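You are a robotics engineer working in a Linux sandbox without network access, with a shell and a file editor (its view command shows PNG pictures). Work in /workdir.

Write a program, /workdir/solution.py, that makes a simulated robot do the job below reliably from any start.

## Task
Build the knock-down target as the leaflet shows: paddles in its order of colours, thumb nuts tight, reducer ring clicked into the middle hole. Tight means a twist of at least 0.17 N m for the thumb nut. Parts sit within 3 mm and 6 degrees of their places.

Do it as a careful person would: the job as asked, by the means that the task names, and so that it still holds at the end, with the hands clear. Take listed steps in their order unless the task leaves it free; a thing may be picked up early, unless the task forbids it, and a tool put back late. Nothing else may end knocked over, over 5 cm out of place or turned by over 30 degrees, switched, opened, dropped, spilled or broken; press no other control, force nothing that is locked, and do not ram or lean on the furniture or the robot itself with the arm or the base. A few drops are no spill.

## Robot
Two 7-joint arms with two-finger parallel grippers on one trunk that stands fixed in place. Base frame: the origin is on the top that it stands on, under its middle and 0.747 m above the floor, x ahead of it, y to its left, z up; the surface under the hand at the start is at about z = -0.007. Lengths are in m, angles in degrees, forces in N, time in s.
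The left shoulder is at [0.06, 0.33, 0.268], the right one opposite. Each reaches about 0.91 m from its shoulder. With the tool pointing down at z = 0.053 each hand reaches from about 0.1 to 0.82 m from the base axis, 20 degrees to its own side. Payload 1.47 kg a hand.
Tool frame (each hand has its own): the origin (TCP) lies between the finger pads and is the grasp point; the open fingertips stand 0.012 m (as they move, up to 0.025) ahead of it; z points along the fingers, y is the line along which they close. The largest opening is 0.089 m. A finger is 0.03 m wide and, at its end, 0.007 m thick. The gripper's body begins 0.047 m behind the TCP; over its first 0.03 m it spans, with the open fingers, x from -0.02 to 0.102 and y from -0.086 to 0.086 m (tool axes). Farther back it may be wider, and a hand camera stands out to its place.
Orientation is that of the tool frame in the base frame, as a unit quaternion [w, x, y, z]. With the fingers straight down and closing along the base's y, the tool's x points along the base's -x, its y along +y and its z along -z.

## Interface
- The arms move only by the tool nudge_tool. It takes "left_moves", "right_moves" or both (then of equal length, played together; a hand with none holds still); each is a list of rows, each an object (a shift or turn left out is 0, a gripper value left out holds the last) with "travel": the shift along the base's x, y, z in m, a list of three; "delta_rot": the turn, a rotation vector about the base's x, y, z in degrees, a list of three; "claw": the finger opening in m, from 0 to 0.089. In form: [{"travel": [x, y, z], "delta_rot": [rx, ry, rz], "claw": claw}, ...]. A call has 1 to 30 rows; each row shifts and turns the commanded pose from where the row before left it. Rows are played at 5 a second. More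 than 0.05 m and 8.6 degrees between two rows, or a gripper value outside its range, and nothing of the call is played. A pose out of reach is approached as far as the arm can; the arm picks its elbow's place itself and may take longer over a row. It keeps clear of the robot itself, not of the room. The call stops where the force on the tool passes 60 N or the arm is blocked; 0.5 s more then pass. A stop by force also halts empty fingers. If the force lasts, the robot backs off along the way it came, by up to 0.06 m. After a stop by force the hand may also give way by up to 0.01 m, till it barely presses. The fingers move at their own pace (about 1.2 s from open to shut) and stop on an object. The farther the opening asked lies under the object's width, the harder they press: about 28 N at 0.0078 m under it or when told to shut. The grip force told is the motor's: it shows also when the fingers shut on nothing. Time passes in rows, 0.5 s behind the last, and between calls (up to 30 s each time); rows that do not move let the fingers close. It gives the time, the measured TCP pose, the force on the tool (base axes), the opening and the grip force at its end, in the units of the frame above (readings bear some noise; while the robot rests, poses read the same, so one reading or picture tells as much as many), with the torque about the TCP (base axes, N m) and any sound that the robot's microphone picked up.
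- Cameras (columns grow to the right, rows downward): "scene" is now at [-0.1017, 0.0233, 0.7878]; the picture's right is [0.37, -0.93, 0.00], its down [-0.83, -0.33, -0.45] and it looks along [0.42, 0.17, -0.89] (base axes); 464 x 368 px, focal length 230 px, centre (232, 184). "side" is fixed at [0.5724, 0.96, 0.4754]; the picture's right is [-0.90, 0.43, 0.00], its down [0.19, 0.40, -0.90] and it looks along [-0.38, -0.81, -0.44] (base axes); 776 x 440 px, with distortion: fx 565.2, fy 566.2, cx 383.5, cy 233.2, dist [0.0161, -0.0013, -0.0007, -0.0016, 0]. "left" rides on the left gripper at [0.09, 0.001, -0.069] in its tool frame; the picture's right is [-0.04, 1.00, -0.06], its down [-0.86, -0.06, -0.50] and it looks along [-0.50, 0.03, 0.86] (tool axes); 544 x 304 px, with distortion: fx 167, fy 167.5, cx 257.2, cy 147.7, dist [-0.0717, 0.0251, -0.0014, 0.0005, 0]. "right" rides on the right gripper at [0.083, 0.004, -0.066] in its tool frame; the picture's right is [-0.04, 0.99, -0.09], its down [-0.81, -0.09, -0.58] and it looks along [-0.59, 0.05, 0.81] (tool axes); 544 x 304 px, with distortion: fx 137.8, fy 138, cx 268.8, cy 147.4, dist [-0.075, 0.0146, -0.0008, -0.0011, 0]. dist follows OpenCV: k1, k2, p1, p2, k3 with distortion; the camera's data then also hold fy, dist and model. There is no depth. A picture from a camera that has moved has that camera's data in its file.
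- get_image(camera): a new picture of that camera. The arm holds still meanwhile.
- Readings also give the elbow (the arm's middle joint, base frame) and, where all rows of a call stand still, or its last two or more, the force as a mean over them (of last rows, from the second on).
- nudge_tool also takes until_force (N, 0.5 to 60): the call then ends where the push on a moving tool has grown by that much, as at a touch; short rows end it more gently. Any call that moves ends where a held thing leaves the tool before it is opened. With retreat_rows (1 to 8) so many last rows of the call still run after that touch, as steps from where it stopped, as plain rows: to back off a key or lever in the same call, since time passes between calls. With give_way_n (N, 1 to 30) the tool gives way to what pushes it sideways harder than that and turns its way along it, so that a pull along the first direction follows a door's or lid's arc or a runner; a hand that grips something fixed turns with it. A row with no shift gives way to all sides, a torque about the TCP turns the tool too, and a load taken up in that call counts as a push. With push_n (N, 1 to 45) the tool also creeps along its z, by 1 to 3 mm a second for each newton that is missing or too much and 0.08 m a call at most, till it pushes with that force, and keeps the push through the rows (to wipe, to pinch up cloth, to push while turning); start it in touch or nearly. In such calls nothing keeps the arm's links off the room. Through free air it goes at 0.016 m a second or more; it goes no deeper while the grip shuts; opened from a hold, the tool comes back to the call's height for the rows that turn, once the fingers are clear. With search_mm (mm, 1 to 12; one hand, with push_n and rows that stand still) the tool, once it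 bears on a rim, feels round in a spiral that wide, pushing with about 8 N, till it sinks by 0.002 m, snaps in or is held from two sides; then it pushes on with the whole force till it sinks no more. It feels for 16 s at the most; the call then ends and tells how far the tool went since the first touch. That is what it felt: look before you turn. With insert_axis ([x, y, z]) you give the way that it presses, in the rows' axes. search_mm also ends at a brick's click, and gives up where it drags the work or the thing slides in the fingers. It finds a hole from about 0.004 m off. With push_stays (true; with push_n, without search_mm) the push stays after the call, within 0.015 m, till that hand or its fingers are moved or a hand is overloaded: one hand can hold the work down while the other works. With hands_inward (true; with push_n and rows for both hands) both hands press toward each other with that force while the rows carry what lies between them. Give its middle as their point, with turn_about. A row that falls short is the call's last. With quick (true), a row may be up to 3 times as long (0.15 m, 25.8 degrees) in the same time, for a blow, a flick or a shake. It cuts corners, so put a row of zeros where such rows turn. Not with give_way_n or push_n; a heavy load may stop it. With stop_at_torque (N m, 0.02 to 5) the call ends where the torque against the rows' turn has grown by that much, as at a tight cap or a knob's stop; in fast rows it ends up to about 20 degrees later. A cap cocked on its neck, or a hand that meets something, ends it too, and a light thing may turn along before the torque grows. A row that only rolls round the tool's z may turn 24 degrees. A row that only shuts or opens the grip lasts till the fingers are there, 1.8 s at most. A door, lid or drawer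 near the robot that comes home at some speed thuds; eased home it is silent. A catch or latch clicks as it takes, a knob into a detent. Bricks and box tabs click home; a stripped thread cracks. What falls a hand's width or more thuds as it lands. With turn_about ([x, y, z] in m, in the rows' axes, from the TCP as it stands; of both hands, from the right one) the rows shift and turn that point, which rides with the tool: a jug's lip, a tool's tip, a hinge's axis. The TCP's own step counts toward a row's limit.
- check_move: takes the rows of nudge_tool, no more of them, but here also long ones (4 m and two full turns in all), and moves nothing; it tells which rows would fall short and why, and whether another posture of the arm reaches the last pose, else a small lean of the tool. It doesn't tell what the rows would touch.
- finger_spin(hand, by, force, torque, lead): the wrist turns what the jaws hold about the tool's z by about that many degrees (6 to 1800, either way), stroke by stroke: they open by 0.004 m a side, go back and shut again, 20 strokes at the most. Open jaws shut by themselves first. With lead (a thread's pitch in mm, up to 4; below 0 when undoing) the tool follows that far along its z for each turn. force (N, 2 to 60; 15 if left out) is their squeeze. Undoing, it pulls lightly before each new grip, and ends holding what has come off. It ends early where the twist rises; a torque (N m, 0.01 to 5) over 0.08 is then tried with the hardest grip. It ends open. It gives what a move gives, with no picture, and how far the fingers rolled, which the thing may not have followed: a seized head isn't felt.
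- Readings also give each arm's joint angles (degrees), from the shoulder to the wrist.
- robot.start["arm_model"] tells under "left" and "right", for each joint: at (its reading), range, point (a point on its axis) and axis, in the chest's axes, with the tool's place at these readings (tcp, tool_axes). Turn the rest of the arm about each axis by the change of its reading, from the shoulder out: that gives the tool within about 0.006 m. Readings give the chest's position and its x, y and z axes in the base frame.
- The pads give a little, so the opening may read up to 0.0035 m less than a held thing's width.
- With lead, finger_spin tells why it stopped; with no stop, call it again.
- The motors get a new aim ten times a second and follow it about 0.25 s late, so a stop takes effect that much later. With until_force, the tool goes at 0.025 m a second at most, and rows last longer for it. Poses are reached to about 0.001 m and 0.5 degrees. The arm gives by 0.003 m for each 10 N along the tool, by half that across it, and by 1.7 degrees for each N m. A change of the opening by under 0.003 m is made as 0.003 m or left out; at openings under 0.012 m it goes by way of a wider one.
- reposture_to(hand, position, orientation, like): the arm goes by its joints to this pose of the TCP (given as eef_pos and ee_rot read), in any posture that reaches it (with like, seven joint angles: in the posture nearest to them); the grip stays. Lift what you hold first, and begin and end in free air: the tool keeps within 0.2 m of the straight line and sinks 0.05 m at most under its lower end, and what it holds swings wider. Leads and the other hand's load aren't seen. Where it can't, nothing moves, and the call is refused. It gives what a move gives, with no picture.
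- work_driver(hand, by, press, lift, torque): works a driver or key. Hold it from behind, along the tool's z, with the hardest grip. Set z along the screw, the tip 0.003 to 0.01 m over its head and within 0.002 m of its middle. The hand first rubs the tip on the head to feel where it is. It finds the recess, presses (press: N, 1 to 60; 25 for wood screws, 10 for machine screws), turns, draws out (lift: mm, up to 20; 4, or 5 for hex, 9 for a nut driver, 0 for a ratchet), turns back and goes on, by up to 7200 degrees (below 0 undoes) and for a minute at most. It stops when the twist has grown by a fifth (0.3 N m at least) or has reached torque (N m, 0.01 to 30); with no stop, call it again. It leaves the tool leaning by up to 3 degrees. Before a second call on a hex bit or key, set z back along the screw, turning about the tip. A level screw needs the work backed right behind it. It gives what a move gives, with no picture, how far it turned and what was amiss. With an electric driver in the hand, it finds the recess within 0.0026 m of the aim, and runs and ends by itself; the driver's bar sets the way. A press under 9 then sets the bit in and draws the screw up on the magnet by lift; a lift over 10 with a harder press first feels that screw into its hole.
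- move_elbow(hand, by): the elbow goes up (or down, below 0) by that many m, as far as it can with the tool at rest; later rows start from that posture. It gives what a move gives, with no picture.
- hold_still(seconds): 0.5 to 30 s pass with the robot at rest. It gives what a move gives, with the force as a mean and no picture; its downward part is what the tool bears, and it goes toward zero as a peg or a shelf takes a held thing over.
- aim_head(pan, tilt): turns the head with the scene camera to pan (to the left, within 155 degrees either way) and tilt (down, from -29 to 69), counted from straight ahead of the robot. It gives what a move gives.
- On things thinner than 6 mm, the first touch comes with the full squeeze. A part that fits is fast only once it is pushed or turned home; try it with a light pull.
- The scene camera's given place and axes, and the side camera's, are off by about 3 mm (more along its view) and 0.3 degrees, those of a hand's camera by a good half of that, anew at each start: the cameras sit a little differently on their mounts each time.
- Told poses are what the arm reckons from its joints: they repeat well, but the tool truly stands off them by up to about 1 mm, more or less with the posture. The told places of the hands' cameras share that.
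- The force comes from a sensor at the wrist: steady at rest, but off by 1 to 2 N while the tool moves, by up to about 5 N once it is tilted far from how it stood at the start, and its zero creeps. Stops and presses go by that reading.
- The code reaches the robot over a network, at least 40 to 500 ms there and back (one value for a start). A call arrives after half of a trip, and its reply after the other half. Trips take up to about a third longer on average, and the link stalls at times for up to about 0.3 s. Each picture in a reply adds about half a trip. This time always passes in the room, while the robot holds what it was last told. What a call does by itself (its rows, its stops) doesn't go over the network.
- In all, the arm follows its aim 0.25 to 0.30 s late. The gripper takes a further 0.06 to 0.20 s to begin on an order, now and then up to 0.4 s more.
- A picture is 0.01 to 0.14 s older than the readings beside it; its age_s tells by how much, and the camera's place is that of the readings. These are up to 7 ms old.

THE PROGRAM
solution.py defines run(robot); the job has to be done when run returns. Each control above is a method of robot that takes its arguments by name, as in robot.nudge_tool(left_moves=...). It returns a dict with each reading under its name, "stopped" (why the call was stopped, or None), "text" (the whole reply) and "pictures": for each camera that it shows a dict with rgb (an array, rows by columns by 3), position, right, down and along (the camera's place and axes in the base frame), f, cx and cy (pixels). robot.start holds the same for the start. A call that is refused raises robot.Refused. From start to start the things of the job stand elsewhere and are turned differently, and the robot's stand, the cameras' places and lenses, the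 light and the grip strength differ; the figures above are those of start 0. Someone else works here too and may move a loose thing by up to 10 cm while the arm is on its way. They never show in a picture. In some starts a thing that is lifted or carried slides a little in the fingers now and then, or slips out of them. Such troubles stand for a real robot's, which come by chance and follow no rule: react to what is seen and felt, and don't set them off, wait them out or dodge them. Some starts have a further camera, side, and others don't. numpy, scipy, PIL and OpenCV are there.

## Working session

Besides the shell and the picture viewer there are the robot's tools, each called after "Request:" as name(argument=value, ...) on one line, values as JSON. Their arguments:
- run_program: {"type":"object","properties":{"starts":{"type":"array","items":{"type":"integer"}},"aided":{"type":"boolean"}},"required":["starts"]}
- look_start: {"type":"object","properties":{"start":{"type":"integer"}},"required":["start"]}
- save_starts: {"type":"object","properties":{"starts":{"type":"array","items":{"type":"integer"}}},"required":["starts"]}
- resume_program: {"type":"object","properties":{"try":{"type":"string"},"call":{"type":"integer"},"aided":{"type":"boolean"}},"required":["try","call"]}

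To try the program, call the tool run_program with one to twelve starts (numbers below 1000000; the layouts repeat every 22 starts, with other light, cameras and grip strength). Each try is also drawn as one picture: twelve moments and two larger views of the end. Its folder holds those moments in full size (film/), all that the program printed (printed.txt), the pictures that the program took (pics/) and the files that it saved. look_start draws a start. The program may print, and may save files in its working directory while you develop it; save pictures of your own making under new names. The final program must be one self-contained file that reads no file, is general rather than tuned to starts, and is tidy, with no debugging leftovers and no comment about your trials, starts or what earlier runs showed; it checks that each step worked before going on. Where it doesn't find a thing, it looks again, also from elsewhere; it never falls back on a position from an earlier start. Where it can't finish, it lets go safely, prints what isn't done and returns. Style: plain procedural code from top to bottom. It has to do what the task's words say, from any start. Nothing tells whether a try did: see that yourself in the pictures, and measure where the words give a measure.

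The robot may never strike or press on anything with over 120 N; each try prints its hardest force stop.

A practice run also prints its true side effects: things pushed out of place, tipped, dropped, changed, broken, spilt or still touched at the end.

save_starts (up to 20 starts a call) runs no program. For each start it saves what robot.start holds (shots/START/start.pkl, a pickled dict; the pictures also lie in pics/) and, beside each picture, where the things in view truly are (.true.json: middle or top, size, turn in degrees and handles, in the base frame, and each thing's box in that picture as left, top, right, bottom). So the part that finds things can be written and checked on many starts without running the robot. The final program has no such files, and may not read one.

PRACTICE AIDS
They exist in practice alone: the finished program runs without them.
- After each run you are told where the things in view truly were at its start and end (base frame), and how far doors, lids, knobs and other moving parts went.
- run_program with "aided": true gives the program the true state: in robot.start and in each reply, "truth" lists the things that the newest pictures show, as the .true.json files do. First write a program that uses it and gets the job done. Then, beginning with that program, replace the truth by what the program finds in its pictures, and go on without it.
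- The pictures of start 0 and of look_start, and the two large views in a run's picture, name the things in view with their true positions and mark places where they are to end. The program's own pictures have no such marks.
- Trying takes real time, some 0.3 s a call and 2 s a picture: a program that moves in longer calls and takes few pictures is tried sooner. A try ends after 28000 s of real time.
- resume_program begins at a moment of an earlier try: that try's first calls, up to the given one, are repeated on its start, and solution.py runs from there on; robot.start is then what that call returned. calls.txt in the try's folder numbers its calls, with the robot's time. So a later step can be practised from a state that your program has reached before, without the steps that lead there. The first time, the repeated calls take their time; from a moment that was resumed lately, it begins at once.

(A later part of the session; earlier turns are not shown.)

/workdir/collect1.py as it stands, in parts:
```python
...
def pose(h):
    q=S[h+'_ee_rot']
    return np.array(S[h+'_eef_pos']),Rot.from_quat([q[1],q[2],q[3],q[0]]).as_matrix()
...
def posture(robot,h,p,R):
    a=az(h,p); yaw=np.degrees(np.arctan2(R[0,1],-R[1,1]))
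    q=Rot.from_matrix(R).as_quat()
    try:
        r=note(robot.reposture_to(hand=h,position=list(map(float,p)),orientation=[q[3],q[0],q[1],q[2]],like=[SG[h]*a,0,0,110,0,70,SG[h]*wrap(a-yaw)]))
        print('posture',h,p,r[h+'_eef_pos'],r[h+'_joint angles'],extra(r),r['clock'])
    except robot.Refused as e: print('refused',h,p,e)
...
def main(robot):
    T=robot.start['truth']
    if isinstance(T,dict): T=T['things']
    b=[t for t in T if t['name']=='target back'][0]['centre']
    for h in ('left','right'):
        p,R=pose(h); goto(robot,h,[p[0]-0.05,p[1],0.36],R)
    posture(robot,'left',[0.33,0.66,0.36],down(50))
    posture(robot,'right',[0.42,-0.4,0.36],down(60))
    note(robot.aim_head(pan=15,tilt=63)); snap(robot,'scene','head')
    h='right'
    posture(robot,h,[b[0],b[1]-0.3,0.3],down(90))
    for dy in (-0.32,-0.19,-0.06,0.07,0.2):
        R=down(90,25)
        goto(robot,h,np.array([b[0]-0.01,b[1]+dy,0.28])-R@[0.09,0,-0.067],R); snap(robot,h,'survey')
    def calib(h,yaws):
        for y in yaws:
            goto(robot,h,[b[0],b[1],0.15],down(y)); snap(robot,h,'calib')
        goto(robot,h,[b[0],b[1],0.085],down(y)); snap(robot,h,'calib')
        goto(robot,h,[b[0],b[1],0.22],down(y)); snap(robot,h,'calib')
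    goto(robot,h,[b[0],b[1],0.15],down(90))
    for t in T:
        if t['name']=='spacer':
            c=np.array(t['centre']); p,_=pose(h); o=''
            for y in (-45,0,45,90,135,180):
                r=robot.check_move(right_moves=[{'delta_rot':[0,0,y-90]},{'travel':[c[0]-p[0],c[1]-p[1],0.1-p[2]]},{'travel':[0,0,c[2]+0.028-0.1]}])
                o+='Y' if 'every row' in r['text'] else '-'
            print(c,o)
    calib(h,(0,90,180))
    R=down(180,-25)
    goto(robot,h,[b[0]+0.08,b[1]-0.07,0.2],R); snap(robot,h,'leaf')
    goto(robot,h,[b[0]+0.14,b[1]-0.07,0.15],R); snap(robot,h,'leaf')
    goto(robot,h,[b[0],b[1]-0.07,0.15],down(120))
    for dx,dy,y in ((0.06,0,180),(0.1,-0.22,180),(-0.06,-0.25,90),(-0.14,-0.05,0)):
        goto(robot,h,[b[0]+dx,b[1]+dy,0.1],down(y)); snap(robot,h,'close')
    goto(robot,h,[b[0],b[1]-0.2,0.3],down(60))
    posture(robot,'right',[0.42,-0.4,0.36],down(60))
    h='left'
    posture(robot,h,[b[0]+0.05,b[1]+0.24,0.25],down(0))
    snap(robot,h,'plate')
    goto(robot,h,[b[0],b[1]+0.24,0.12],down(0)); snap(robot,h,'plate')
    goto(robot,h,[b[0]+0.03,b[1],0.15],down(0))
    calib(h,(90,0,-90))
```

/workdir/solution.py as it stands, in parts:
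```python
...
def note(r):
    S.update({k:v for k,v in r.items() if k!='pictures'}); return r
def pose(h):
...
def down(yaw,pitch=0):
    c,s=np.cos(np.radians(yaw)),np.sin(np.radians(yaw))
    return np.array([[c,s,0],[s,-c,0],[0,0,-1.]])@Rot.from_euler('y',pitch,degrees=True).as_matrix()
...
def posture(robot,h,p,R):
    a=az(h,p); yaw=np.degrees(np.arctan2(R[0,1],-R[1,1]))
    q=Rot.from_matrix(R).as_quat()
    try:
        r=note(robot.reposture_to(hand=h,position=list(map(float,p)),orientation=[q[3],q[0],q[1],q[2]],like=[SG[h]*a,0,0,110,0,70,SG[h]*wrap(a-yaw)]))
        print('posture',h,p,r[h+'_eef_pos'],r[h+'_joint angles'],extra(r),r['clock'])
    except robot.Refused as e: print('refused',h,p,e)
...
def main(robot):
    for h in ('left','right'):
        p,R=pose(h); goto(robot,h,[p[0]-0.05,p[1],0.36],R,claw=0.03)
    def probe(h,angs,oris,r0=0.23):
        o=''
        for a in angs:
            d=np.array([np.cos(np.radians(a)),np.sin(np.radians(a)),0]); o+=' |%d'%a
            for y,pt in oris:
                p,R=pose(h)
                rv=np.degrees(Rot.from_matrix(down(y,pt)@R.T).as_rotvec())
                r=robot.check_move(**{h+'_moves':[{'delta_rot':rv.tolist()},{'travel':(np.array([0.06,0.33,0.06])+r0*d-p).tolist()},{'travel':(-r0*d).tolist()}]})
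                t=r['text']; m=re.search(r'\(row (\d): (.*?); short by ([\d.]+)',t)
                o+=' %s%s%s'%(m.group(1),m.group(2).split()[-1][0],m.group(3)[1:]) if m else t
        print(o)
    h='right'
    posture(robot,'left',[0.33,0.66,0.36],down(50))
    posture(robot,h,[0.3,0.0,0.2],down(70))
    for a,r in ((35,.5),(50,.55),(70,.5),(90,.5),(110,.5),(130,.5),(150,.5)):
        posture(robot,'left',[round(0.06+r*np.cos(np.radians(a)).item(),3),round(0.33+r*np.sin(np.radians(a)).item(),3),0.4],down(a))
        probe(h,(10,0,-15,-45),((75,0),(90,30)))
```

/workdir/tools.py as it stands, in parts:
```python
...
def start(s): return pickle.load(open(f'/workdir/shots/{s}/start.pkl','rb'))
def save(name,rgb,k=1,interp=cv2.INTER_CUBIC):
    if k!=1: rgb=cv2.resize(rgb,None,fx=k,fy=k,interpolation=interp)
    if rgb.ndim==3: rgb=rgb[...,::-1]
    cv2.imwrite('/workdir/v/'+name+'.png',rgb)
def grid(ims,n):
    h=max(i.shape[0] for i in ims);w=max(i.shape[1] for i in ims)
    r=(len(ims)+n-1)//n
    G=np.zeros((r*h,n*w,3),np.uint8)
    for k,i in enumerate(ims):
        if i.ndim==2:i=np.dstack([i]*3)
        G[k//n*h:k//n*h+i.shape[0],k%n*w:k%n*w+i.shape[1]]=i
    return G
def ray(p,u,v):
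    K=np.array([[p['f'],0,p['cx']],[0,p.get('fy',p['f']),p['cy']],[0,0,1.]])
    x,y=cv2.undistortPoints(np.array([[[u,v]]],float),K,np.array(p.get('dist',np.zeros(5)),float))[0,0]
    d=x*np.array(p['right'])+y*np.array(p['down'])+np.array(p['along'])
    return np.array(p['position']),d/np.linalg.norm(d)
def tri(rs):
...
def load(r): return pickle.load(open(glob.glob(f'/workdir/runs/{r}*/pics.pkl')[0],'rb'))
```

Request:
run_program(starts=[0], aided=true)

```text
start 0: the program ran to its end; ended at 34 s after 67 calls; force stops 0; side effects: none; picture: runs/008_start0/film.png
truly, at the start (base frame, m): target back middle [0.304, 0.203, 0.021], turned -91.0 degrees; buffer strip middle [0.464, 0.172, -0.001], turned -95.0 degrees; yellow paddle middle [0.35, -0.071, -0.002], turned -92.0 degrees; orange paddle middle [0.228, -0.131, -0.002], turned 106.0 degrees; red paddle middle [0.237, -0.05, -0.002], turned 106.0 degrees; orange paddle middle [0.122, 0.063, -0.002], turned -54.0 degrees; yellow paddle middle [0.344, 0.004, -0.002], turned -104.0 degrees; keeper bar middle [0.481, -0.101, -0.002], turned -76.0 degrees; spacer middle [0.181, 0.293, 0.01], turned -158.0 degrees; spacer middle [0.183, 0.239, 0.01], turned 149.0 degrees; spacer middle [0.181, 0.101, 0.01], turned 175.0 degrees; spacer middle [0.113, 0.124, 0.01], turned -178.0 degrees; face plate middle [0.313, 0.426, 0.003], turned 3.0 degrees; thumb nut middle [0.4, 0.291, 0.001], turned 153.0 degrees; thumb nut middle [0.404, 0.213, 0.001], turned -141.0 degrees; thumb nut middle [0.403, 0.116, 0.001], turned 154.0 degrees
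truly, at the end (base frame, m): target back middle [0.304, 0.203, 0.021], turned -91.0 degrees; buffer strip middle [0.464, 0.172, -0.001], turned -95.0 degrees; yellow paddle middle [0.35, -0.071, -0.002], turned -92.0 degrees; orange paddle middle [0.228, -0.131, -0.002], turned 106.0 degrees; red paddle middle [0.237, -0.05, -0.002], turned 106.0 degrees; orange paddle middle [0.122, 0.063, -0.002], turned -54.0 degrees; yellow paddle middle [0.344, 0.004, -0.002], turned -104.0 degrees; keeper bar middle [0.481, -0.101, -0.002], turned -76.0 degrees; spacer middle [0.181, 0.293, 0.01], turned -158.0 degrees; spacer middle [0.183, 0.239, 0.01], turned 149.0 degrees; spacer middle [0.181, 0.101, 0.01], turned 175.0 degrees; spacer middle [0.113, 0.124, 0.01], turned -178.0 degrees; face plate middle [0.313, 0.426, 0.003], turned 3.0 degrees; thumb nut middle [0.4, 0.291, 0.001], turned 153.0 degrees; thumb nut middle [0.404, 0.213, 0.001], turned -141.0 degrees; thumb nut middle [0.403, 0.116, 0.001], turned 154.0 degrees
posture left [0.33, 0.66, 0.36] [0.3303, 0.6602, 0.3594] [-49.4, -9.7, -1.3, 105.8, 0.0, 84.1, -0.6] [] 6.0
posture right [0.3, 0.0, 0.2] [0.2999, 0.0, 0.2] [53.1, -9.7, 0.8, 132.1, 0.1, 57.8, -16.0] [] 9.2
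posture left [0.47, 0.617, 0.4] [0.4708, 0.6171, 0.3999] [-40.3, 7.0, 5.9, 80.3, -0.7, 93.0, 0.5] [] 10.7
 |10 2s.013 3a.15 |0 3a.173 3a.138 |-15 3a.161 3a.125 |-45 3a.181 3b.114
posture left [0.414, 0.751, 0.4] [0.4145, 0.7501, 0.4007] [-48.4, 18.7, -2.1, 64.3, 0.8, 97.1, -0.5] [] 14.5
 |10 2s.013 3a.161 |0 3a.184 3a.138 |-15 3a.185 3a.119 |-45 3a.177 3b.114
posture left [0.231, 0.8, 0.4] [0.2299, 0.7993, 0.4007] [-66.7, 6.4, -3.7, 80.7, 0.4, 92.8, -0.3] [] 17.6
 |10 2s.011 3a.161 |0 3a.184 3a.137 |-15 3a.183 3b.119 |-45 3a.162 3b.112
posture left [0.06, 0.83, 0.4] [0.0613, 0.8294, 0.3998] [-87.6, 6.4, -2.4, 80.9, 0.2, 92.7, -0.2] [] 21.5
 |10 2s.013 3b.144 |0 3a.188 3b.138 |-15 3a.175 3b.119 |-45 3a.128 3b.114
posture left [-0.111, 0.8, 0.4] [-0.111, 0.7995, 0.4006] [-111.8, 6.6, 1.8, 80.5, 0.1, 92.9, 0.0] [] 24.6
 |10 2s.013 3b.144 |0 3a.171 3b.137 |-15 3a.145 3b.119 |-45 3b.121 3b.114
posture left [-0.261, 0.713, 0.4] [-0.2602, 0.7123, 0.4003] [-120.4, 6.6, -10.6, 80.8, 1.3, 93.0, -0.7] [] 27.7
 |10 2s.013 3b.144 |0 3a.147 3b.137 |-15 3b.138 3b.119 |-45 3b.121 3b.112
posture left [-0.373, 0.58, 0.4] [-0.3719, 0.5814, 0.4002] [-129.5, 7.1, -22.5, 80.6, 2.7, 93.0, -1.8] [] 31.7
 |10 2s.013 3b.144 |0 3a.139 3b.137 |-15 3b.138 3b.119 |-45 3b.121 3b.114
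```

```bash
cd /workdir; python3 - <<'E'
s=open('solution.py').read()
s=s[:s.index("    for a,r in ((35")]+'''    for a,r,z in ((90,.4,.5),(135,.4,.5),(155,.4,.5),(170,.4,.5)):
        for k in range(2): posture(robot,'left',[round(0.06+r*np.cos(np.radians(a)).item(),3),round(0.33+r*np.sin(np.radians(a)).item(),3),z],down(a))
        if a>90: probe(h,(10,0,-20,-45,-70),((0,0),(45,0),(45,20)),0.19)
'''
s=s.replace("0.33,0.06]","0.33,0.04]")
open('solution.py','w').write(s)
from tools import *
print([start(s)['pictures']['side']['position'].round(1).tolist() for s in range(40)])
E
```

```text
[[0.6, 1.0, 0.5], [0.6, -0.6, 0.4], [0.1, 1.0, 0.4], [0.6, 1.2, 0.3], [0.1, 1.0, 0.5], [0.3, -0.8, 0.4], [0.3, 1.1, 0.3], [0.4, 1.0, 0.3], [0.1, -0.7, 0.5], [0.2, 1.0, 0.5], [0.3, 1.0, 0.4], [0.1, 1.0, 0.5], [0.3, -0.7, 0.5], [0.2, 1.4, 0.5], [0.2, 1.3, 0.4], [0.1, 0.9, 0.5], [0.0, 0.9, 0.4], [0.3, 1.0, 0.5], [-0.3, 1.2, 0.6], [-0.0, 1.0, 0.3], [0.4, 1.1, 0.3], [0.2, 1.1, 0.3], [0.1, 1.0, 0.4], [0.1, 1.1, 0.3], [0.1, 1.0, 0.4], [0.3, -0.8, 0.5], [0.2, 1.0, 0.4], [0.4, 1.0, 0.3], [-0.5, -0.5, 0.5], [0.1, -0.7, 0.3], [0.5, 0.9, 0.5], [0.1, 1.0, 0.5], [0.2, 1.0, 0.5], [0.1, 1.1, 0.4], [0.1, -0.6, 0.5], [0.5, 1.0, 0.5], [0.1, 1.0, 0.4], [0.2, 1.0, 0.4], [-0.1, 0.9, 0.4], [0.2, -0.7, 0.5]]
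```

Request:
run_program(starts=[0], aided=true)

```text
start 0: the program ran to its end; ended at 31 s after 57 calls; force stops 0; side effects: none; picture: runs/009_start0/film.png
truly, at the start (base frame, m): target back middle [0.304, 0.203, 0.021], turned -91.0 degrees; buffer strip middle [0.464, 0.172, -0.001], turned -95.0 degrees; yellow paddle middle [0.35, -0.071, -0.002], turned -92.0 degrees; orange paddle middle [0.228, -0.131, -0.002], turned 106.0 degrees; red paddle middle [0.237, -0.05, -0.002], turned 106.0 degrees; orange paddle middle [0.122, 0.063, -0.002], turned -54.0 degrees; yellow paddle middle [0.344, 0.004, -0.002], turned -104.0 degrees; keeper bar middle [0.481, -0.101, -0.002], turned -76.0 degrees; spacer middle [0.181, 0.293, 0.01], turned -158.0 degrees; spacer middle [0.183, 0.239, 0.01], turned 149.0 degrees; spacer middle [0.181, 0.101, 0.01], turned 175.0 degrees; spacer middle [0.113, 0.124, 0.01], turned -178.0 degrees; face plate middle [0.313, 0.426, 0.003], turned 3.0 degrees; thumb nut middle [0.4, 0.291, 0.001], turned 153.0 degrees; thumb nut middle [0.404, 0.213, 0.001], turned -141.0 degrees; thumb nut middle [0.403, 0.116, 0.001], turned 154.0 degrees
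truly, at the end (base frame, m): target back middle [0.304, 0.203, 0.021], turned -91.0 degrees; buffer strip middle [0.464, 0.172, -0.001], turned -95.0 degrees; yellow paddle middle [0.35, -0.071, -0.002], turned -92.0 degrees; orange paddle middle [0.228, -0.131, -0.002], turned 106.0 degrees; red paddle middle [0.237, -0.05, -0.002], turned 106.0 degrees; orange paddle middle [0.122, 0.063, -0.002], turned -54.0 degrees; yellow paddle middle [0.344, 0.004, -0.002], turned -104.0 degrees; keeper bar middle [0.481, -0.101, -0.002], turned -76.0 degrees; spacer middle [0.181, 0.293, 0.01], turned -158.0 degrees; spacer middle [0.183, 0.239, 0.01], turned 149.0 degrees; spacer middle [0.181, 0.101, 0.01], turned 175.0 degrees; spacer middle [0.113, 0.124, 0.01], turned -178.0 degrees; face plate middle [0.313, 0.426, 0.003], turned 3.0 degrees; thumb nut middle [0.4, 0.291, 0.001], turned 153.0 degrees; thumb nut middle [0.404, 0.213, 0.001], turned -141.0 degrees; thumb nut middle [0.403, 0.116, 0.001], turned 154.0 degrees
posture left [0.33, 0.66, 0.36] [0.3298, 0.6602, 0.3602] [-49.0, -9.8, -1.6, 105.8, -0.3, 84.1, -0.6] [] 6.1
posture right [0.3, 0.0, 0.2] [0.2998, 0.0001, 0.1998] [51.1, -9.9, 2.8, 132.4, 0.6, 57.5, -16.5] [] 9.3
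posture left [0.06, 0.73, 0.5] [0.0592, 0.7299, 0.5001] [-90.4, -5.4, 0.2, 76.9, 0.2, 108.7, -0.2] [] 11.2
posture left [0.06, 0.73, 0.5] [0.0602, 0.7304, 0.5] [-90.3, -5.3, 0.2, 76.8, 0.1, 108.8, -0.2] [] 12.2
posture left [-0.223, 0.613, 0.5] [-0.224, 0.6123, 0.4999] [-129.8, -5.6, -4.8, 77.1, -0.5, 108.4, 0.2] [] 13.9
posture left [-0.223, 0.613, 0.5] [-0.2229, 0.6129, 0.5] [-129.7, -5.7, -4.8, 77.2, -0.4, 108.4, 0.4] [] 14.9
 |10 3a.156 3a.156 3a.178 |0 3a.141 3a.141 3a.15 |-20 3b.128 3b.144 3b.153 |-45 3b.123 3b.146 3b.143 |-70 3b.138 3b.125 3b.116
posture left [-0.303, 0.499, 0.5] [-0.3029, 0.4988, 0.4997] [-136.3, -5.8, -16.7, 77.0, -1.7, 108.5, 1.5] [] 19.4
posture left [-0.303, 0.499, 0.5] [-0.3029, 0.4985, 0.4996] [-136.3, -5.8, -16.7, 77.1, -1.8, 108.5, 1.4] [] 20.4
 |10 3a.154 3a.154 3a.177 |0 3a.14 3a.14 3a.15 |-20 3b.128 3b.144 3b.153 |-45 3b.123 3b.146 3b.143 |-70 3b.138 3b.125 3b.116
posture left [-0.334, 0.399, 0.5] [-0.3333, 0.4001, 0.4996] [-140.8, -6.3, -25.7, 77.1, -3.1, 108.7, 2.8] [] 25.6
posture left [-0.334, 0.399, 0.5] [-0.334, 0.3986, 0.4996] [-133.0, -6.7, -32.6, 77.0, -4.0, 108.7, 3.4] [] 27.4
 |10 3a.157 3a.157 3a.178 |0 3a.141 3a.141 3a.15 |-20 3b.128 3b.144 3b.153 |-45 3b.123 3b.146 3b.143 |-70 3b.138 3b.125 3b.116
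```

```bash
cd /workdir
python3 - <<'E'
s=open('collect1.py').read()
a=s.index("    for t in T:\n        if t['name']=='spacer'"); b=s.index("    calib(h,(0,90,180))")
s=s[:a]+s[b:]
s=s.replace("    posture(robot,'left',[0.33,0.66,0.36],down(50))\n","    posture(robot,'left',[0.32,0.64,0.45],down(50))\n    posture(robot,'left',[-0.223,0.613,0.5],down(135))\n")
s=s.replace("    h='left'\n","    h='left'\n    posture(robot,'left',[0.32,0.64,0.45],down(50))\n")
s=s.replace("        print('posture'","        if r['stopped']: print('posture'")
open('solution.py','w').write(s)
E
```

```text
(no output)
```

Request:
run_program(starts=[1,2,3,4,5,6,7,30,9,10,11,37], aided=true)

```text
start 1: the program ran to its end; ended at 79 s after 60 calls; force stops 0; side effects: none; picture: runs/010_start1/film.png
truly, at the start (base frame, m): target back middle [0.297, 0.209, 0.025], turned -87.0 degrees; buffer strip middle [0.476, 0.213, 0.001], turned -91.0 degrees; yellow paddle middle [0.135, 0.045, 0.0], turned -75.0 degrees; orange paddle middle [0.261, -0.042, 0.0], turned 80.0 degrees; red paddle middle [0.273, -0.111, 0.0], turned -69.0 degrees; orange paddle middle [0.368, 0.016, 0.0], turned 95.0 degrees; yellow paddle middle [0.383, -0.072, 0.0], turned -96.0 degrees; keeper bar middle [0.487, -0.039, 0.0], turned -81.0 degrees; spacer middle [0.183, 0.266, 0.013], turned -142.0 degrees; spacer middle [0.199, 0.169, 0.013], turned 179.0 degrees; spacer middle [0.135, 0.191, 0.013], turned 158.0 degrees; spacer middle [0.225, 0.034, 0.013], turned 178.0 degrees; face plate middle [0.27, 0.428, 0.006], turned -2.0 degrees; thumb nut middle [0.432, 0.295, 0.003], turned 174.0 degrees; thumb nut middle [0.409, 0.227, 0.003], turned -174.0 degrees; thumb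 nut middle [0.41, 0.136, 0.003], turned -160.0 degrees
truly, at the end (base frame, m): target back middle [0.297, 0.209, 0.025], turned -87.0 degrees; buffer strip middle [0.476, 0.213, 0.001], turned -91.0 degrees; yellow paddle middle [0.135, 0.045, 0.0], turned -75.0 degrees; orange paddle middle [0.261, -0.042, 0.0], turned 80.0 degrees; red paddle middle [0.273, -0.111, 0.0], turned -69.0 degrees; orange paddle middle [0.368, 0.016, 0.0], turned 95.0 degrees; yellow paddle middle [0.383, -0.072, 0.0], turned -96.0 degrees; keeper bar middle [0.487, -0.039, 0.0], turned -81.0 degrees; spacer middle [0.183, 0.266, 0.013], turned -142.0 degrees; spacer middle [0.199, 0.169, 0.013], turned 179.0 degrees; spacer middle [0.135, 0.191, 0.013], turned 158.0 degrees; spacer middle [0.225, 0.034, 0.013], turned 178.0 degrees; face plate middle [0.27, 0.428, 0.006], turned -2.0 degrees; thumb nut middle [0.432, 0.295, 0.003], turned 174.0 degrees; thumb nut middle [0.409, 0.227, 0.003], turned -174.0 degrees; thumb nut middle [0.41, 0.136, 0.003], turned -160.0 degrees

start 2: the program ran to its end; ended at 89 s after 60 calls; force stops 0; side effects: none; picture: runs/010_start2/film.png
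truly, at the start (base frame, m): target back middle [0.328, 0.169, 0.025], turned -87.0 degrees; buffer strip middle [0.487, 0.183, 0.001], turned -86.0 degrees; yellow paddle middle [0.28, -0.162, 0.0], turned 101.0 degrees; orange paddle middle [0.276, -0.055, 0.0], turned 88.0 degrees; red paddle middle [0.405, -0.003, 0.0], turned -96.0 degrees; orange paddle middle [0.182, 0.01, 0.0], turned -111.0 degrees; yellow paddle middle [0.424, -0.067, 0.0], turned -75.0 degrees; keeper bar middle [0.508, -0.046, 0.0], turned -80.0 degrees; spacer middle [0.166, 0.161, 0.014], turned -161.0 degrees; spacer middle [0.176, 0.253, 0.014], turned -139.0 degrees; spacer middle [0.233, 0.111, 0.014], turned 154.0 degrees; spacer middle [0.17, 0.071, 0.014], turned 169.0 degrees; face plate middle [0.264, 0.413, 0.006], turned 14.0 degrees; thumb nut middle [0.434, 0.243, 0.003], turned -161.0 degrees; thumb nut middle [0.434, 0.187, 0.003], turned -158.0 degrees; thumb nut middle [0.447, 0.143, 0.003], turned -163.0 degrees
truly, at the end (base frame, m): target back middle [0.328, 0.169, 0.025], turned -87.0 degrees; buffer strip middle [0.487, 0.183, 0.001], turned -86.0 degrees; yellow paddle middle [0.28, -0.162, 0.0], turned 101.0 degrees; orange paddle middle [0.276, -0.055, 0.0], turned 88.0 degrees; red paddle middle [0.405, -0.003, 0.0], turned -96.0 degrees; orange paddle middle [0.182, 0.01, 0.0], turned -111.0 degrees; yellow paddle middle [0.424, -0.067, 0.0], turned -75.0 degrees; keeper bar middle [0.508, -0.046, 0.0], turned -80.0 degrees; spacer middle [0.166, 0.161, 0.014], turned -161.0 degrees; spacer middle [0.176, 0.253, 0.014], turned -139.0 degrees; spacer middle [0.233, 0.111, 0.014], turned 154.0 degrees; spacer middle [0.17, 0.071, 0.014], turned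 169.0 degrees; face plate middle [0.264, 0.413, 0.006], turned 14.0 degrees; thumb nut middle [0.434, 0.243, 0.003], turned -161.0 degrees; thumb nut middle [0.434, 0.187, 0.003], turned -158.0 degrees; thumb nut middle [0.447, 0.143, 0.003], turned -163.0 degrees

start 3: the program ran to its end; ended at 83 s after 60 calls; force stops 0; side effects: none; picture: runs/010_start3/film.png
truly, at the start (base frame, m): target back middle [0.257, 0.123, 0.02], turned -98.0 degrees; buffer strip middle [0.421, 0.077, -0.003], turned -97.0 degrees; yellow paddle middle [0.121, -0.142, -0.004], turned -83.0 degrees; orange paddle middle [0.317, -0.085, -0.004], turned -102.0 degrees; red paddle middle [0.246, -0.134, -0.004], turned -89.0 degrees; orange paddle middle [0.121, -0.054, -0.004], turned -130.0 degrees; yellow paddle middle [0.186, -0.199, -0.004], turned -108.0 degrees; keeper bar middle [0.385, -0.207, -0.003], turned -89.0 degrees; spacer middle [0.109, 0.201, 0.009], turned 159.0 degrees; spacer middle [0.089, 0.09, 0.009], turned -171.0 degrees; spacer middle [0.196, -0.021, 0.009], turned 176.0 degrees; spacer middle [0.062, 0.128, 0.009], turned 167.0 degrees; face plate middle [0.314, 0.338, 0.002], turned -4.0 degrees; thumb nut middle [0.358, 0.154, -0.001], turned -166.0 degrees; thumb nut middle [0.376, 0.114, -0.001], turned 155.0 degrees; thumb nut middle [0.342, 0.027, -0.001], turned 162.0 degrees
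truly, at the end (base frame, m): target back middle [0.257, 0.123, 0.02], turned -98.0 degrees; buffer strip middle [0.421, 0.077, -0.003], turned -97.0 degrees; yellow paddle middle [0.121, -0.142, -0.004], turned -83.0 degrees; orange paddle middle [0.317, -0.085, -0.004], turned -102.0 degrees; red paddle middle [0.246, -0.134, -0.004], turned -89.0 degrees; orange paddle middle [0.121, -0.054, -0.004], turned -130.0 degrees; yellow paddle middle [0.186, -0.199, -0.004], turned -108.0 degrees; keeper bar middle [0.385, -0.207, -0.003], turned -89.0 degrees; spacer middle [0.109, 0.201, 0.009], turned 159.0 degrees; spacer middle [0.089, 0.09, 0.009], turned -171.0 degrees; spacer middle [0.196, -0.021, 0.009], turned 176.0 degrees; spacer middle [0.062, 0.128, 0.009], turned 167.0 degrees; face plate middle [0.314, 0.338, 0.002], turned -4.0 degrees; thumb nut middle [0.358, 0.154, -0.001], turned -166.0 degrees; thumb nut middle [0.376, 0.114, -0.001], turned 155.0 degrees; thumb nut middle [0.342, 0.027, -0.001], turned 162.0 degrees

start 4: the program ran to its end; ended at 87 s after 60 calls; force stops 0; side effects: none; picture: runs/010_start4/film.png
truly, at the start (base frame, m): target back middle [0.359, 0.157, 0.026], turned -93.0 degrees; buffer strip middle [0.511, 0.156, 0.004], turned -98.0 degrees; yellow paddle middle [0.183, -0.144, 0.003], turned 73.0 degrees; orange paddle middle [0.357, -0.119, 0.003], turned -99.0 degrees; red paddle middle [0.235, -0.081, 0.003], turned 71.0 degrees; orange paddle middle [0.175, -0.012, 0.003], turned -112.0 degrees; yellow paddle middle [0.409, -0.036, 0.003], turned -109.0 degrees; keeper bar middle [0.504, -0.098, 0.003], turned -92.0 degrees; spacer middle [0.208, 0.214, 0.015], turned 153.0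 degrees; spacer middle [0.213, 0.088, 0.015], turned 161.0 degrees; spacer middle [0.244, 0.215, 0.015], turned 166.0 degrees; spacer middle [0.236, 0.038, 0.015], turned -145.0 degrees; face plate middle [0.312, 0.39, 0.009], turned -10.0 degrees; thumb nut middle [0.409, -0.162, 0.006], turned 173.0 degrees; thumb nut middle [0.469, 0.192, 0.006], turned -175.0 degrees; thumb nut middle [0.456, 0.111, 0.006], turned 175.0 degrees
truly, at the end (base frame, m): target back middle [0.359, 0.157, 0.026], turned -93.0 degrees; buffer strip middle [0.511, 0.156, 0.004], turned -98.0 degrees; yellow paddle middle [0.183, -0.144, 0.003], turned 73.0 degrees; orange paddle middle [0.357, -0.119, 0.003], turned -99.0 degrees; red paddle middle [0.235, -0.081, 0.003], turned 71.0 degrees; orange paddle middle [0.175, -0.012, 0.003], turned -112.0 degrees; yellow paddle middle [0.409, -0.036, 0.003], turned -109.0 degrees; keeper bar middle [0.504, -0.098, 0.003], turned -92.0 degrees; spacer middle [0.208, 0.214, 0.015], turned 153.0 degrees; spacer middle [0.213, 0.088, 0.015], turned 161.0 degrees; spacer middle [0.244, 0.215, 0.015], turned 166.0 degrees; spacer middle [0.236, 0.038, 0.015], turned -145.0 degrees; face plate middle [0.312, 0.39, 0.009], turned -10.0 degrees; thumb nut middle [0.409, -0.162, 0.006], turned 173.0 degrees; thumb nut middle [0.469, 0.192, 0.006], turned -175.0 degrees; thumb nut middle [0.456, 0.111, 0.006], turned 175.0 degrees

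start 5: the program ran to its end; ended at 94 s after 60 calls; force stops 0; side effects: none; picture: runs/010_start5/film.png
truly, at the start (base frame, m): target back middle [0.296, 0.241, 0.024], turned -76.0 degrees; buffer strip middle [0.478, 0.175, 0.001], turned -78.0 degrees; yellow paddle middle [0.245, -0.061, 0.0], turned -83.0 degrees; orange paddle middle [0.257, -0.16, 0.0], turned 144.0 degrees; red paddle middle [0.136, 0.083, 0.0], turned -47.0 degrees; orange paddle middle [0.396, 0.065, 0.0], turned 114.0 degrees; yellow paddle middle [0.28, 0.044, 0.0], turned -94.0 degrees; keeper bar middle [0.533, -0.044, 0.001], turned -72.0 degrees; spacer middle [0.146, 0.165, 0.013], turned -156.0 degrees; spacer middle [0.174, 0.291, 0.013], turned -152.0 degrees; spacer middle [0.145, 0.253, 0.013], turned -171.0 degrees; spacer middle [0.167, 0.142, 0.013], turned -135.0 degrees; face plate middle [0.323, 0.451, 0.006], turned 9.0 degrees; thumb nut middle [0.406, 0.324, 0.003], turned 170.0 degrees; thumb nut middle [0.414, -0.094, 0.003], turned 175.0 degrees; thumb nut middle [0.41, 0.207, 0.003], turned -157.0 degrees
truly, at the end (base frame, m): target back middle [0.296, 0.241, 0.024], turned -76.0 degrees; buffer strip middle [0.478, 0.175, 0.001], turned -78.0 degrees; yellow paddle middle [0.245, -0.061, 0.0], turned -83.0 degrees; orange paddle middle [0.257, -0.16, 0.0], turned 144.0 degrees; red paddle middle [0.136, 0.083, 0.0], turned -47.0 degrees; orange paddle middle [0.396, 0.065, 0.0], turned 114.0 degrees; yellow paddle middle [0.28, 0.044, 0.0], turned -94.0 degrees; keeper bar middle [0.533, -0.044, 0.001], turned -72.0 degrees; spacer middle [0.146, 0.165, 0.013], turned -156.0 degrees; spacer middle [0.174, 0.291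, 0.013], turned -152.0 degrees; spacer middle [0.145, 0.253, 0.013], turned -171.0 degrees; spacer middle [0.167, 0.142, 0.013], turned -135.0 degrees; face plate middle [0.323, 0.451, 0.006], turned 9.0 degrees; thumb nut middle [0.406, 0.324, 0.003], turned 170.0 degrees; thumb nut middle [0.414, -0.094, 0.003], turned 175.0 degrees; thumb nut middle [0.41, 0.207, 0.003], turned -157.0 degrees

start 6: the program ran to its end; ended at 103 s after 60 calls; force stops 0; side effects: none; picture: runs/010_start6/film.png
truly, at the start (base frame, m): target back middle [0.329, 0.189, 0.024], turned -92.0 degrees; buffer strip middle [0.485, 0.144, 0.003], turned -97.0 degrees; yellow paddle middle [0.207, -0.106, 0.002], turned 90.0 degrees; orange paddle middle [0.348, 0.03, 0.002], turned -110.0 degrees; red paddle middle [0.145, 0.003, 0.002], turned 95.0 degrees; orange paddle middle [0.35, -0.078, 0.002], turned -83.0 degrees; yellow paddle middle [0.289, -0.029, 0.002], turned -66.0 degrees; keeper bar middle [0.45, -0.136, 0.003], turned -109.0 degrees; spacer middle [0.206, 0.339, 0.014], turned 174.0 degrees; spacer middle [0.179, 0.222, 0.014], turned 157.0 degrees; spacer middle [0.154, 0.189, 0.014], turned -165.0 degrees; spacer middle [0.226, 0.101, 0.014], turned 174.0 degrees; face plate middle [0.35, 0.434, 0.008], turned -5.0 degrees; thumb nut middle [0.443, 0.263, 0.005], turned 166.0 degrees; thumb nut middle [0.418, 0.218, 0.005], turned 144.0 degrees; thumb nut middle [0.429, 0.126, 0.005], turned 160.0 degrees
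truly, at the end (base frame, m): target back middle [0.329, 0.189, 0.024], turned -92.0 degrees; buffer strip middle [0.485, 0.144, 0.003], turned -97.0 degrees; yellow paddle middle [0.207, -0.106, 0.002], turned 90.0 degrees; orange paddle middle [0.348, 0.03, 0.002], turned -110.0 degrees; red paddle middle [0.145, 0.003, 0.002], turned 95.0 degrees; orange paddle middle [0.35, -0.078, 0.002], turned -83.0 degrees; yellow paddle middle [0.289, -0.029, 0.002], turned -66.0 degrees; keeper bar middle [0.45, -0.136, 0.003], turned -109.0 degrees; spacer middle [0.206, 0.339, 0.014], turned 174.0 degrees; spacer middle [0.179, 0.222, 0.014], turned 157.0 degrees; spacer middle [0.154, 0.189, 0.014], turned -165.0 degrees; spacer middle [0.226, 0.101, 0.014], turned 174.0 degrees; face plate middle [0.35, 0.434, 0.008], turned -5.0 degrees; thumb nut middle [0.443, 0.263, 0.005], turned 166.0 degrees; thumb nut middle [0.418, 0.218, 0.005], turned 144.0 degrees; thumb nut middle [0.429, 0.126, 0.005], turned 160.0 degrees

start 7: the program ran to its end; ended at 85 s after 60 calls; force stops 0; side effects: none; picture: runs/010_start7/film.png
truly, at the start (base frame, m): target back middle [0.312, 0.23, 0.021], turned -82.0 degrees; buffer strip middle [0.475, 0.229, 0.0], turned -82.0 degrees; yellow paddle middle [0.286, -0.058, -0.001], turned -69.0 degrees; orange paddle middle [0.28, -0.117, -0.001], turned -81.0 degrees; red paddle middle [0.32, 0.083, -0.001], turned -79.0 degrees; orange paddle middle [0.296, 0.014, -0.001], turned -66.0 degrees; yellow paddle middle [0.41, -0.023, -0.001], turned -75.0 degrees; keeper bar middle [0.495, -0.031, 0.0], turned -90.0 degrees; spacer middle [0.189, 0.296, 0.011], turned 171.0 degrees; spacer middle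 [0.157, 0.179, 0.011], turned -180.0 degrees; spacer middle [0.164, 0.248, 0.011], turned -155.0 degrees; spacer middle [0.222, 0.076, 0.011], turned -168.0 degrees; face plate middle [0.262, 0.469, 0.005], turned 8.0 degrees; thumb nut middle [0.413, 0.339, 0.002], turned -150.0 degrees; thumb nut middle [0.426, 0.296, 0.002], turned 176.0 degrees; thumb nut middle [0.434, 0.19, 0.002], turned -160.0 degrees
truly, at the end (base frame, m): target back middle [0.312, 0.23, 0.021], turned -82.0 degrees; buffer strip middle [0.475, 0.229, 0.0], turned -82.0 degrees; yellow paddle middle [0.286, -0.058, -0.001], turned -69.0 degrees; orange paddle middle [0.28, -0.117, -0.001], turned -81.0 degrees; red paddle middle [0.32, 0.083, -0.001], turned -79.0 degrees; orange paddle middle [0.296, 0.014, -0.001], turned -66.0 degrees; yellow paddle middle [0.41, -0.023, -0.001], turned -75.0 degrees; keeper bar middle [0.495, -0.031, 0.0], turned -90.0 degrees; spacer middle [0.189, 0.296, 0.011], turned 171.0 degrees; spacer middle [0.157, 0.179, 0.011], turned -180.0 degrees; spacer middle [0.164, 0.248, 0.011], turned -155.0 degrees; spacer middle [0.222, 0.076, 0.011], turned -168.0 degrees; face plate middle [0.262, 0.469, 0.005], turned 8.0 degrees; thumb nut middle [0.413, 0.339, 0.002], turned -150.0 degrees; thumb nut middle [0.426, 0.296, 0.002], turned 176.0 degrees; thumb nut middle [0.434, 0.19, 0.002], turned -160.0 degrees
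goto right [0.392, 0.16, 0.2] 0.0021 None ["right joints allow a turn about the tool's z of: [320.0, -80.0]"] [65.6, 17.2, -3.5, 105.0, -28.1, 49.4, -100.8]

start 30: the program ran to its end; ended at 80 s after 60 calls; force stops 0; side effects: none; picture: runs/010_start30/film.png
truly, at the start (base frame, m): target back middle [0.338, 0.165, 0.03], turned -93.0 degrees; buffer strip middle [0.501, 0.171, 0.006], turned -87.0 degrees; yellow paddle middle [0.169, -0.092, 0.005], turned -113.0 degrees; orange paddle middle [0.322, -0.158, 0.005], turned -74.0 degrees; red paddle middle [0.404, -0.014, 0.005], turned -81.0 degrees; orange paddle middle [0.423, -0.085, 0.005], turned 86.0 degrees; yellow paddle middle [0.297, -0.055, 0.005], turned 108.0 degrees; keeper bar middle [0.51, -0.083, 0.005], turned -88.0 degrees; spacer middle [0.232, 0.242, 0.018], turned 173.0 degrees; spacer middle [0.2, 0.156, 0.018], turned 179.0 degrees; spacer middle [0.225, 0.067, 0.018], turned 165.0 degrees; spacer middle [0.223, 0.011, 0.018], turned 156.0 degrees; face plate middle [0.342, 0.399, 0.011], turned 16.0 degrees; thumb nut middle [0.446, 0.219, 0.008], turned 170.0 degrees; thumb nut middle [0.435, 0.175, 0.008], turned 180.0 degrees; thumb nut middle [0.455, 0.105, 0.008], turned 168.0 degrees
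truly, at the end (base frame, m): target back middle [0.338, 0.165, 0.03], turned -93.0 degrees; buffer strip middle [0.501, 0.171, 0.006], turned -87.0 degrees; yellow paddle middle [0.169, -0.092, 0.005], turned -113.0 degrees; orange paddle middle [0.322, -0.158, 0.005], turned -74.0 degrees; red paddle middle [0.404, -0.014, 0.005], turned -81.0 degrees; orange paddle middle [0.423, -0.085, 0.005], turned 86.0 degrees; yellow paddle middle [0.297, -0.055, 0.005], turned 108.0 degrees; keeper bar middle [0.51, -0.083, 0.005], turned -88.0 degrees; spacer middle [0.232, 0.242, 0.018], turned 173.0 degrees; spacer middle [0.2, 0.156, 0.018], turned 179.0 degrees; spacer middle [0.225, 0.067, 0.018], turned 165.0 degrees; spacer middle [0.223, 0.011, 0.018], turned 156.0 degrees; face plate middle [0.342, 0.399, 0.011], turned 16.0 degrees; thumb nut middle [0.446, 0.219, 0.008], turned 170.0 degrees; thumb nut middle [0.435, 0.175, 0.008], turned 180.0 degrees; thumb nut middle [0.455, 0.105, 0.008], turned 168.0 degrees

start 9: the program ran to its end; ended at 105 s after 60 calls; force stops 0; side effects: none; picture: runs/010_start9/film.png
truly, at the start (base frame, m): target back middle [0.298, 0.17, 0.026], turned -96.0 degrees; buffer strip middle [0.464, 0.166, 0.003], turned -96.0 degrees; yellow paddle middle [0.354, -0.028, 0.002], turned -91.0 degrees; orange paddle middle [0.167, -0.14, 0.002], turned -79.0 degrees; red paddle middle [0.203, -0.071, 0.002], turned -108.0 degrees; orange paddle middle [0.342, -0.08, 0.002], turned -95.0 degrees; yellow paddle middle [0.225, 0.017, 0.002], turned -91.0 degrees; keeper bar middle [0.429, -0.108, 0.002], turned -94.0 degrees; spacer middle [0.138, 0.237, 0.015], turned -172.0 degrees; spacer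 middle [0.142, 0.174, 0.015], turned -167.0 degrees; spacer middle [0.194, 0.105, 0.015], turned -169.0 degrees; spacer middle [0.158, 0.128, 0.015], turned 155.0 degrees; face plate middle [0.309, 0.431, 0.008], turned -7.0 degrees; thumb nut middle [0.339, -0.127, 0.005], turned 163.0 degrees; thumb nut middle [0.427, 0.194, 0.005], turned 160.0 degrees; thumb nut middle [0.406, 0.119, 0.005], turned -177.0 degrees
truly, at the end (base frame, m): target back middle [0.298, 0.17, 0.026], turned -96.0 degrees; buffer strip middle [0.464, 0.166, 0.003], turned -96.0 degrees; yellow paddle middle [0.354, -0.028, 0.002], turned -91.0 degrees; orange paddle middle [0.167, -0.14, 0.002], turned -79.0 degrees; red paddle middle [0.203, -0.071, 0.002], turned -108.0 degrees; orange paddle middle [0.342, -0.08, 0.002], turned -95.0 degrees; yellow paddle middle [0.225, 0.017, 0.002], turned -91.0 degrees; keeper bar middle [0.429, -0.108, 0.002], turned -94.0 degrees; spacer middle [0.138, 0.237, 0.015], turned -172.0 degrees; spacer middle [0.142, 0.174, 0.015], turned -167.0 degrees; spacer middle [0.194, 0.105, 0.015], turned -169.0 degrees; spacer middle [0.158, 0.128, 0.015], turned 155.0 degrees; face plate middle [0.309, 0.431, 0.008], turned -7.0 degrees; thumb nut middle [0.339, -0.127, 0.005], turned 163.0 degrees; thumb nut middle [0.427, 0.194, 0.005], turned 160.0 degrees; thumb nut middle [0.406, 0.119, 0.005], turned -177.0 degrees
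goto right [0.438, 0.1, 0.15] 0.0021 None ["right joints allow a turn about the tool's z of: [330.0, -70.0]"] [60.6, 16.2, -7.0, 115.2, -30.6, 37.4, -103.6]

start 10: the program ran to its end; ended at 85 s after 60 calls; force stops 0; side effects: none; picture: runs/010_start10/film.png
truly, at the start (base frame, m): target back middle [0.384, 0.089, 0.022], turned -102.0 degrees; buffer strip middle [0.528, 0.047, -0.001], turned -103.0 degrees; yellow paddle middle [0.218, -0.111, -0.002], turned -93.0 degrees; orange paddle middle [0.391, -0.124, -0.002], turned -87.0 degrees; red paddle middle [0.149, 0.042, -0.002], turned 86.0 degrees; orange paddle middle [0.132, -0.174, -0.002], turned 87.0 degrees; yellow paddle middle [0.338, -0.179, -0.002], turned -97.0 degrees; keeper bar middle [0.496, -0.191, -0.001], turned -100.0 degrees; spacer middle [0.256, 0.241, 0.011], turned 156.0 degrees; spacer middle [0.289, 0.212, 0.011], turned -154.0 degrees; spacer middle [0.258, 0.017, 0.011], turned 144.0 degrees; spacer middle [0.165, 0.151, 0.011], turned 133.0 degrees; face plate middle [0.434, 0.348, 0.004], turned -17.0 degrees; thumb nut middle [0.52, 0.181, 0.001], turned 176.0 degrees; thumb nut middle [0.485, 0.12, 0.001], turned 148.0 degrees; thumb nut middle [0.472, 0.013, 0.001], turned 153.0 degrees
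truly, at the end (base frame, m): target back middle [0.384, 0.089, 0.022], turned -102.0 degrees; buffer strip middle [0.528, 0.047, -0.001], turned -103.0 degrees; yellow paddle middle [0.218, -0.111, -0.002], turned -93.0 degrees; orange paddle middle [0.391, -0.124, -0.002], turned -87.0 degrees; red paddle middle [0.149, 0.042, -0.002], turned 86.0 degrees; orange paddle middle [0.132, -0.174, -0.002], turned 87.0 degrees; yellow paddle middle [0.338, -0.179, -0.002], turned -97.0 degrees; keeper bar middle [0.496, -0.191, -0.001], turned -100.0 degrees; spacer middle [0.256, 0.241, 0.011], turned 156.0 degrees; spacer middle [0.289, 0.212, 0.011], turned -154.0 degrees; spacer middle [0.258, 0.017, 0.011], turned 144.0 degrees; spacer middle [0.165, 0.151, 0.011], turned 133.0 degrees; face plate middle [0.434, 0.348, 0.004], turned -17.0 degrees; thumb nut middle [0.52, 0.181, 0.001], turned 176.0 degrees; thumb nut middle [0.485, 0.12, 0.001], turned 148.0 degrees; thumb nut middle [0.472, 0.013, 0.001], turned 153.0 degrees

start 11: the program ran to its end; ended at 89 s after 60 calls; force stops 0; side effects: none; picture: runs/010_start11/film.png
truly, at the start (base frame, m): target back middle [0.32, 0.184, 0.022], turned -89.0 degrees; buffer strip middle [0.473, 0.199, -0.002], turned -87.0 degrees; yellow paddle middle [0.137, -0.066, -0.003], turned -88.0 degrees; orange paddle middle [0.393, -0.071, -0.003], turned -88.0 degrees; red paddle middle [0.416, 0.008, -0.003], turned -99.0 degrees; orange paddle middle [0.279, -0.105, -0.003], turned -108.0 degrees; yellow paddle middle [0.26, -0.017, -0.003], turned -98.0 degrees; keeper bar middle [0.513, -0.07, -0.003], turned -85.0 degrees; spacer middle [0.176, 0.327, 0.01], turned -180.0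 degrees; spacer middle [0.152, 0.181, 0.01], turned -177.0 degrees; spacer middle [0.167, 0.25, 0.01], turned 152.0 degrees; spacer middle [0.191, 0.124, 0.01], turned 150.0 degrees; face plate middle [0.331, 0.456, 0.003], turned 5.0 degrees; thumb nut middle [0.429, 0.321, 0.0], turned -177.0 degrees; thumb nut middle [0.426, 0.253, 0.0], turned 173.0 degrees; thumb nut middle [0.421, 0.113, 0.0], turned 178.0 degrees
truly, at the end (base frame, m): target back middle [0.32, 0.184, 0.022], turned -89.0 degrees; buffer strip middle [0.473, 0.199, -0.002], turned -87.0 degrees; yellow paddle middle [0.137, -0.066, -0.003], turned -88.0 degrees; orange paddle middle [0.393, -0.071, -0.003], turned -88.0 degrees; red paddle middle [0.416, 0.008, -0.003], turned -99.0 degrees; orange paddle middle [0.279, -0.105, -0.003], turned -108.0 degrees; yellow paddle middle [0.26, -0.017, -0.003], turned -98.0 degrees; keeper bar middle [0.513, -0.07, -0.003], turned -85.0 degrees; spacer middle [0.176, 0.327, 0.01], turned -180.0 degrees; spacer middle [0.152, 0.181, 0.01], turned -177.0 degrees; spacer middle [0.167, 0.25, 0.01], turned 152.0 degrees; spacer middle [0.191, 0.124, 0.01], turned 150.0 degrees; face plate middle [0.331, 0.456, 0.003], turned 5.0 degrees; thumb nut middle [0.429, 0.321, 0.0], turned -177.0 degrees; thumb nut middle [0.426, 0.253, 0.0], turned 173.0 degrees; thumb nut middle [0.421, 0.113, 0.0], turned 178.0 degrees

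start 37: the program ran to its end; ended at 85 s after 60 calls; force stops 0; side effects: none; picture: runs/010_start37/film.png
truly, at the start (base frame, m): target back middle [0.337, 0.165, 0.026], turned -90.0 degrees; buffer strip middle [0.497, 0.134, 0.002], turned -89.0 degrees; yellow paddle middle [0.21, -0.043, 0.001], turned -82.0 degrees; orange paddle middle [0.408, -0.08, 0.001], turned -87.0 degrees; red paddle middle [0.247, -0.161, 0.001], turned -83.0 degrees; orange paddle middle [0.405, -0.133, 0.001], turned 94.0 degrees; yellow paddle middle [0.257, -0.089, 0.001], turned 93.0 degrees; keeper bar middle [0.48, -0.157, 0.002], turned -98.0 degrees; spacer middle [0.172, 0.236, 0.015], turned -148.0 degrees; spacer middle [0.209, 0.199, 0.015], turned -132.0 degrees; spacer middle [0.193, 0.15, 0.015], turned 177.0 degrees; spacer middle [0.231, 0.027, 0.015], turned 176.0 degrees; face plate middle [0.353, 0.402, 0.007], turned -3.0 degrees; thumb nut middle [0.446, 0.253, 0.004], turned -165.0 degrees; thumb nut middle [0.451, 0.177, 0.004], turned -175.0 degrees; thumb nut middle [0.455, 0.052, 0.004], turned -166.0 degrees
truly, at the end (base frame, m): target back middle [0.337, 0.165, 0.026], turned -90.0 degrees; buffer strip middle [0.497, 0.134, 0.002], turned -89.0 degrees; yellow paddle middle [0.21, -0.043, 0.001], turned -82.0 degrees; orange paddle middle [0.408, -0.08, 0.001], turned -87.0 degrees; red paddle middle [0.247, -0.161, 0.001], turned -83.0 degrees; orange paddle middle [0.405, -0.133, 0.001], turned 94.0 degrees; yellow paddle middle [0.257, -0.089, 0.001], turned 93.0 degrees; keeper bar middle [0.48, -0.157, 0.002], turned -98.0 degrees; spacer middle [0.172, 0.236, 0.015], turned -148.0 degrees; spacer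 middle [0.209, 0.199, 0.015], turned -132.0 degrees; spacer middle [0.193, 0.15, 0.015], turned 177.0 degrees; spacer middle [0.231, 0.027, 0.015], turned 176.0 degrees; face plate middle [0.353, 0.402, 0.007], turned -3.0 degrees; thumb nut middle [0.446, 0.253, 0.004], turned -165.0 degrees; thumb nut middle [0.451, 0.177, 0.004], turned -175.0 degrees; thumb nut middle [0.455, 0.052, 0.004], turned -166.0 degrees
goto right [0.337, 0.165, 0.15] 0.002 None ["right joints allow a turn about the tool's z of: [240.0, -150.0]"] [67.4, 22.9, -7.4, 100.3, 3.4, 57.0, -31.9]
goto left [0.337, 0.405, 0.12] 0.0025 None ["left joints allow a turn about the tool's z of: [210.0, -240.0]"] [-7.1, -26.9, -8.6, 161.3, -5.4, 45.5, -11.1]
```

```bash
cd /workdir
python3 -c "
from tools import *
ims=[];L=[]
for r in sorted(glob.glob('runs/005*')+glob.glob('runs/010*')):
    P=load(r[5:]+'/../'+r[5:]) if 0 else pickle.load(open(r+'/pics.pkl','rb'))
    s=[p for p in P if p['tag']=='survey']; ims.append(s[1]['rgb'][::-1,::-1][20:290,50:500])
    L.append([p for p in P if p['tag']=='leaf'][1]['rgb'][::-1,::-1][60:220,150:400])
save('a',grid(ims[:12],4)); save('b',grid(L,7))
"
```

```text
(no output)
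```

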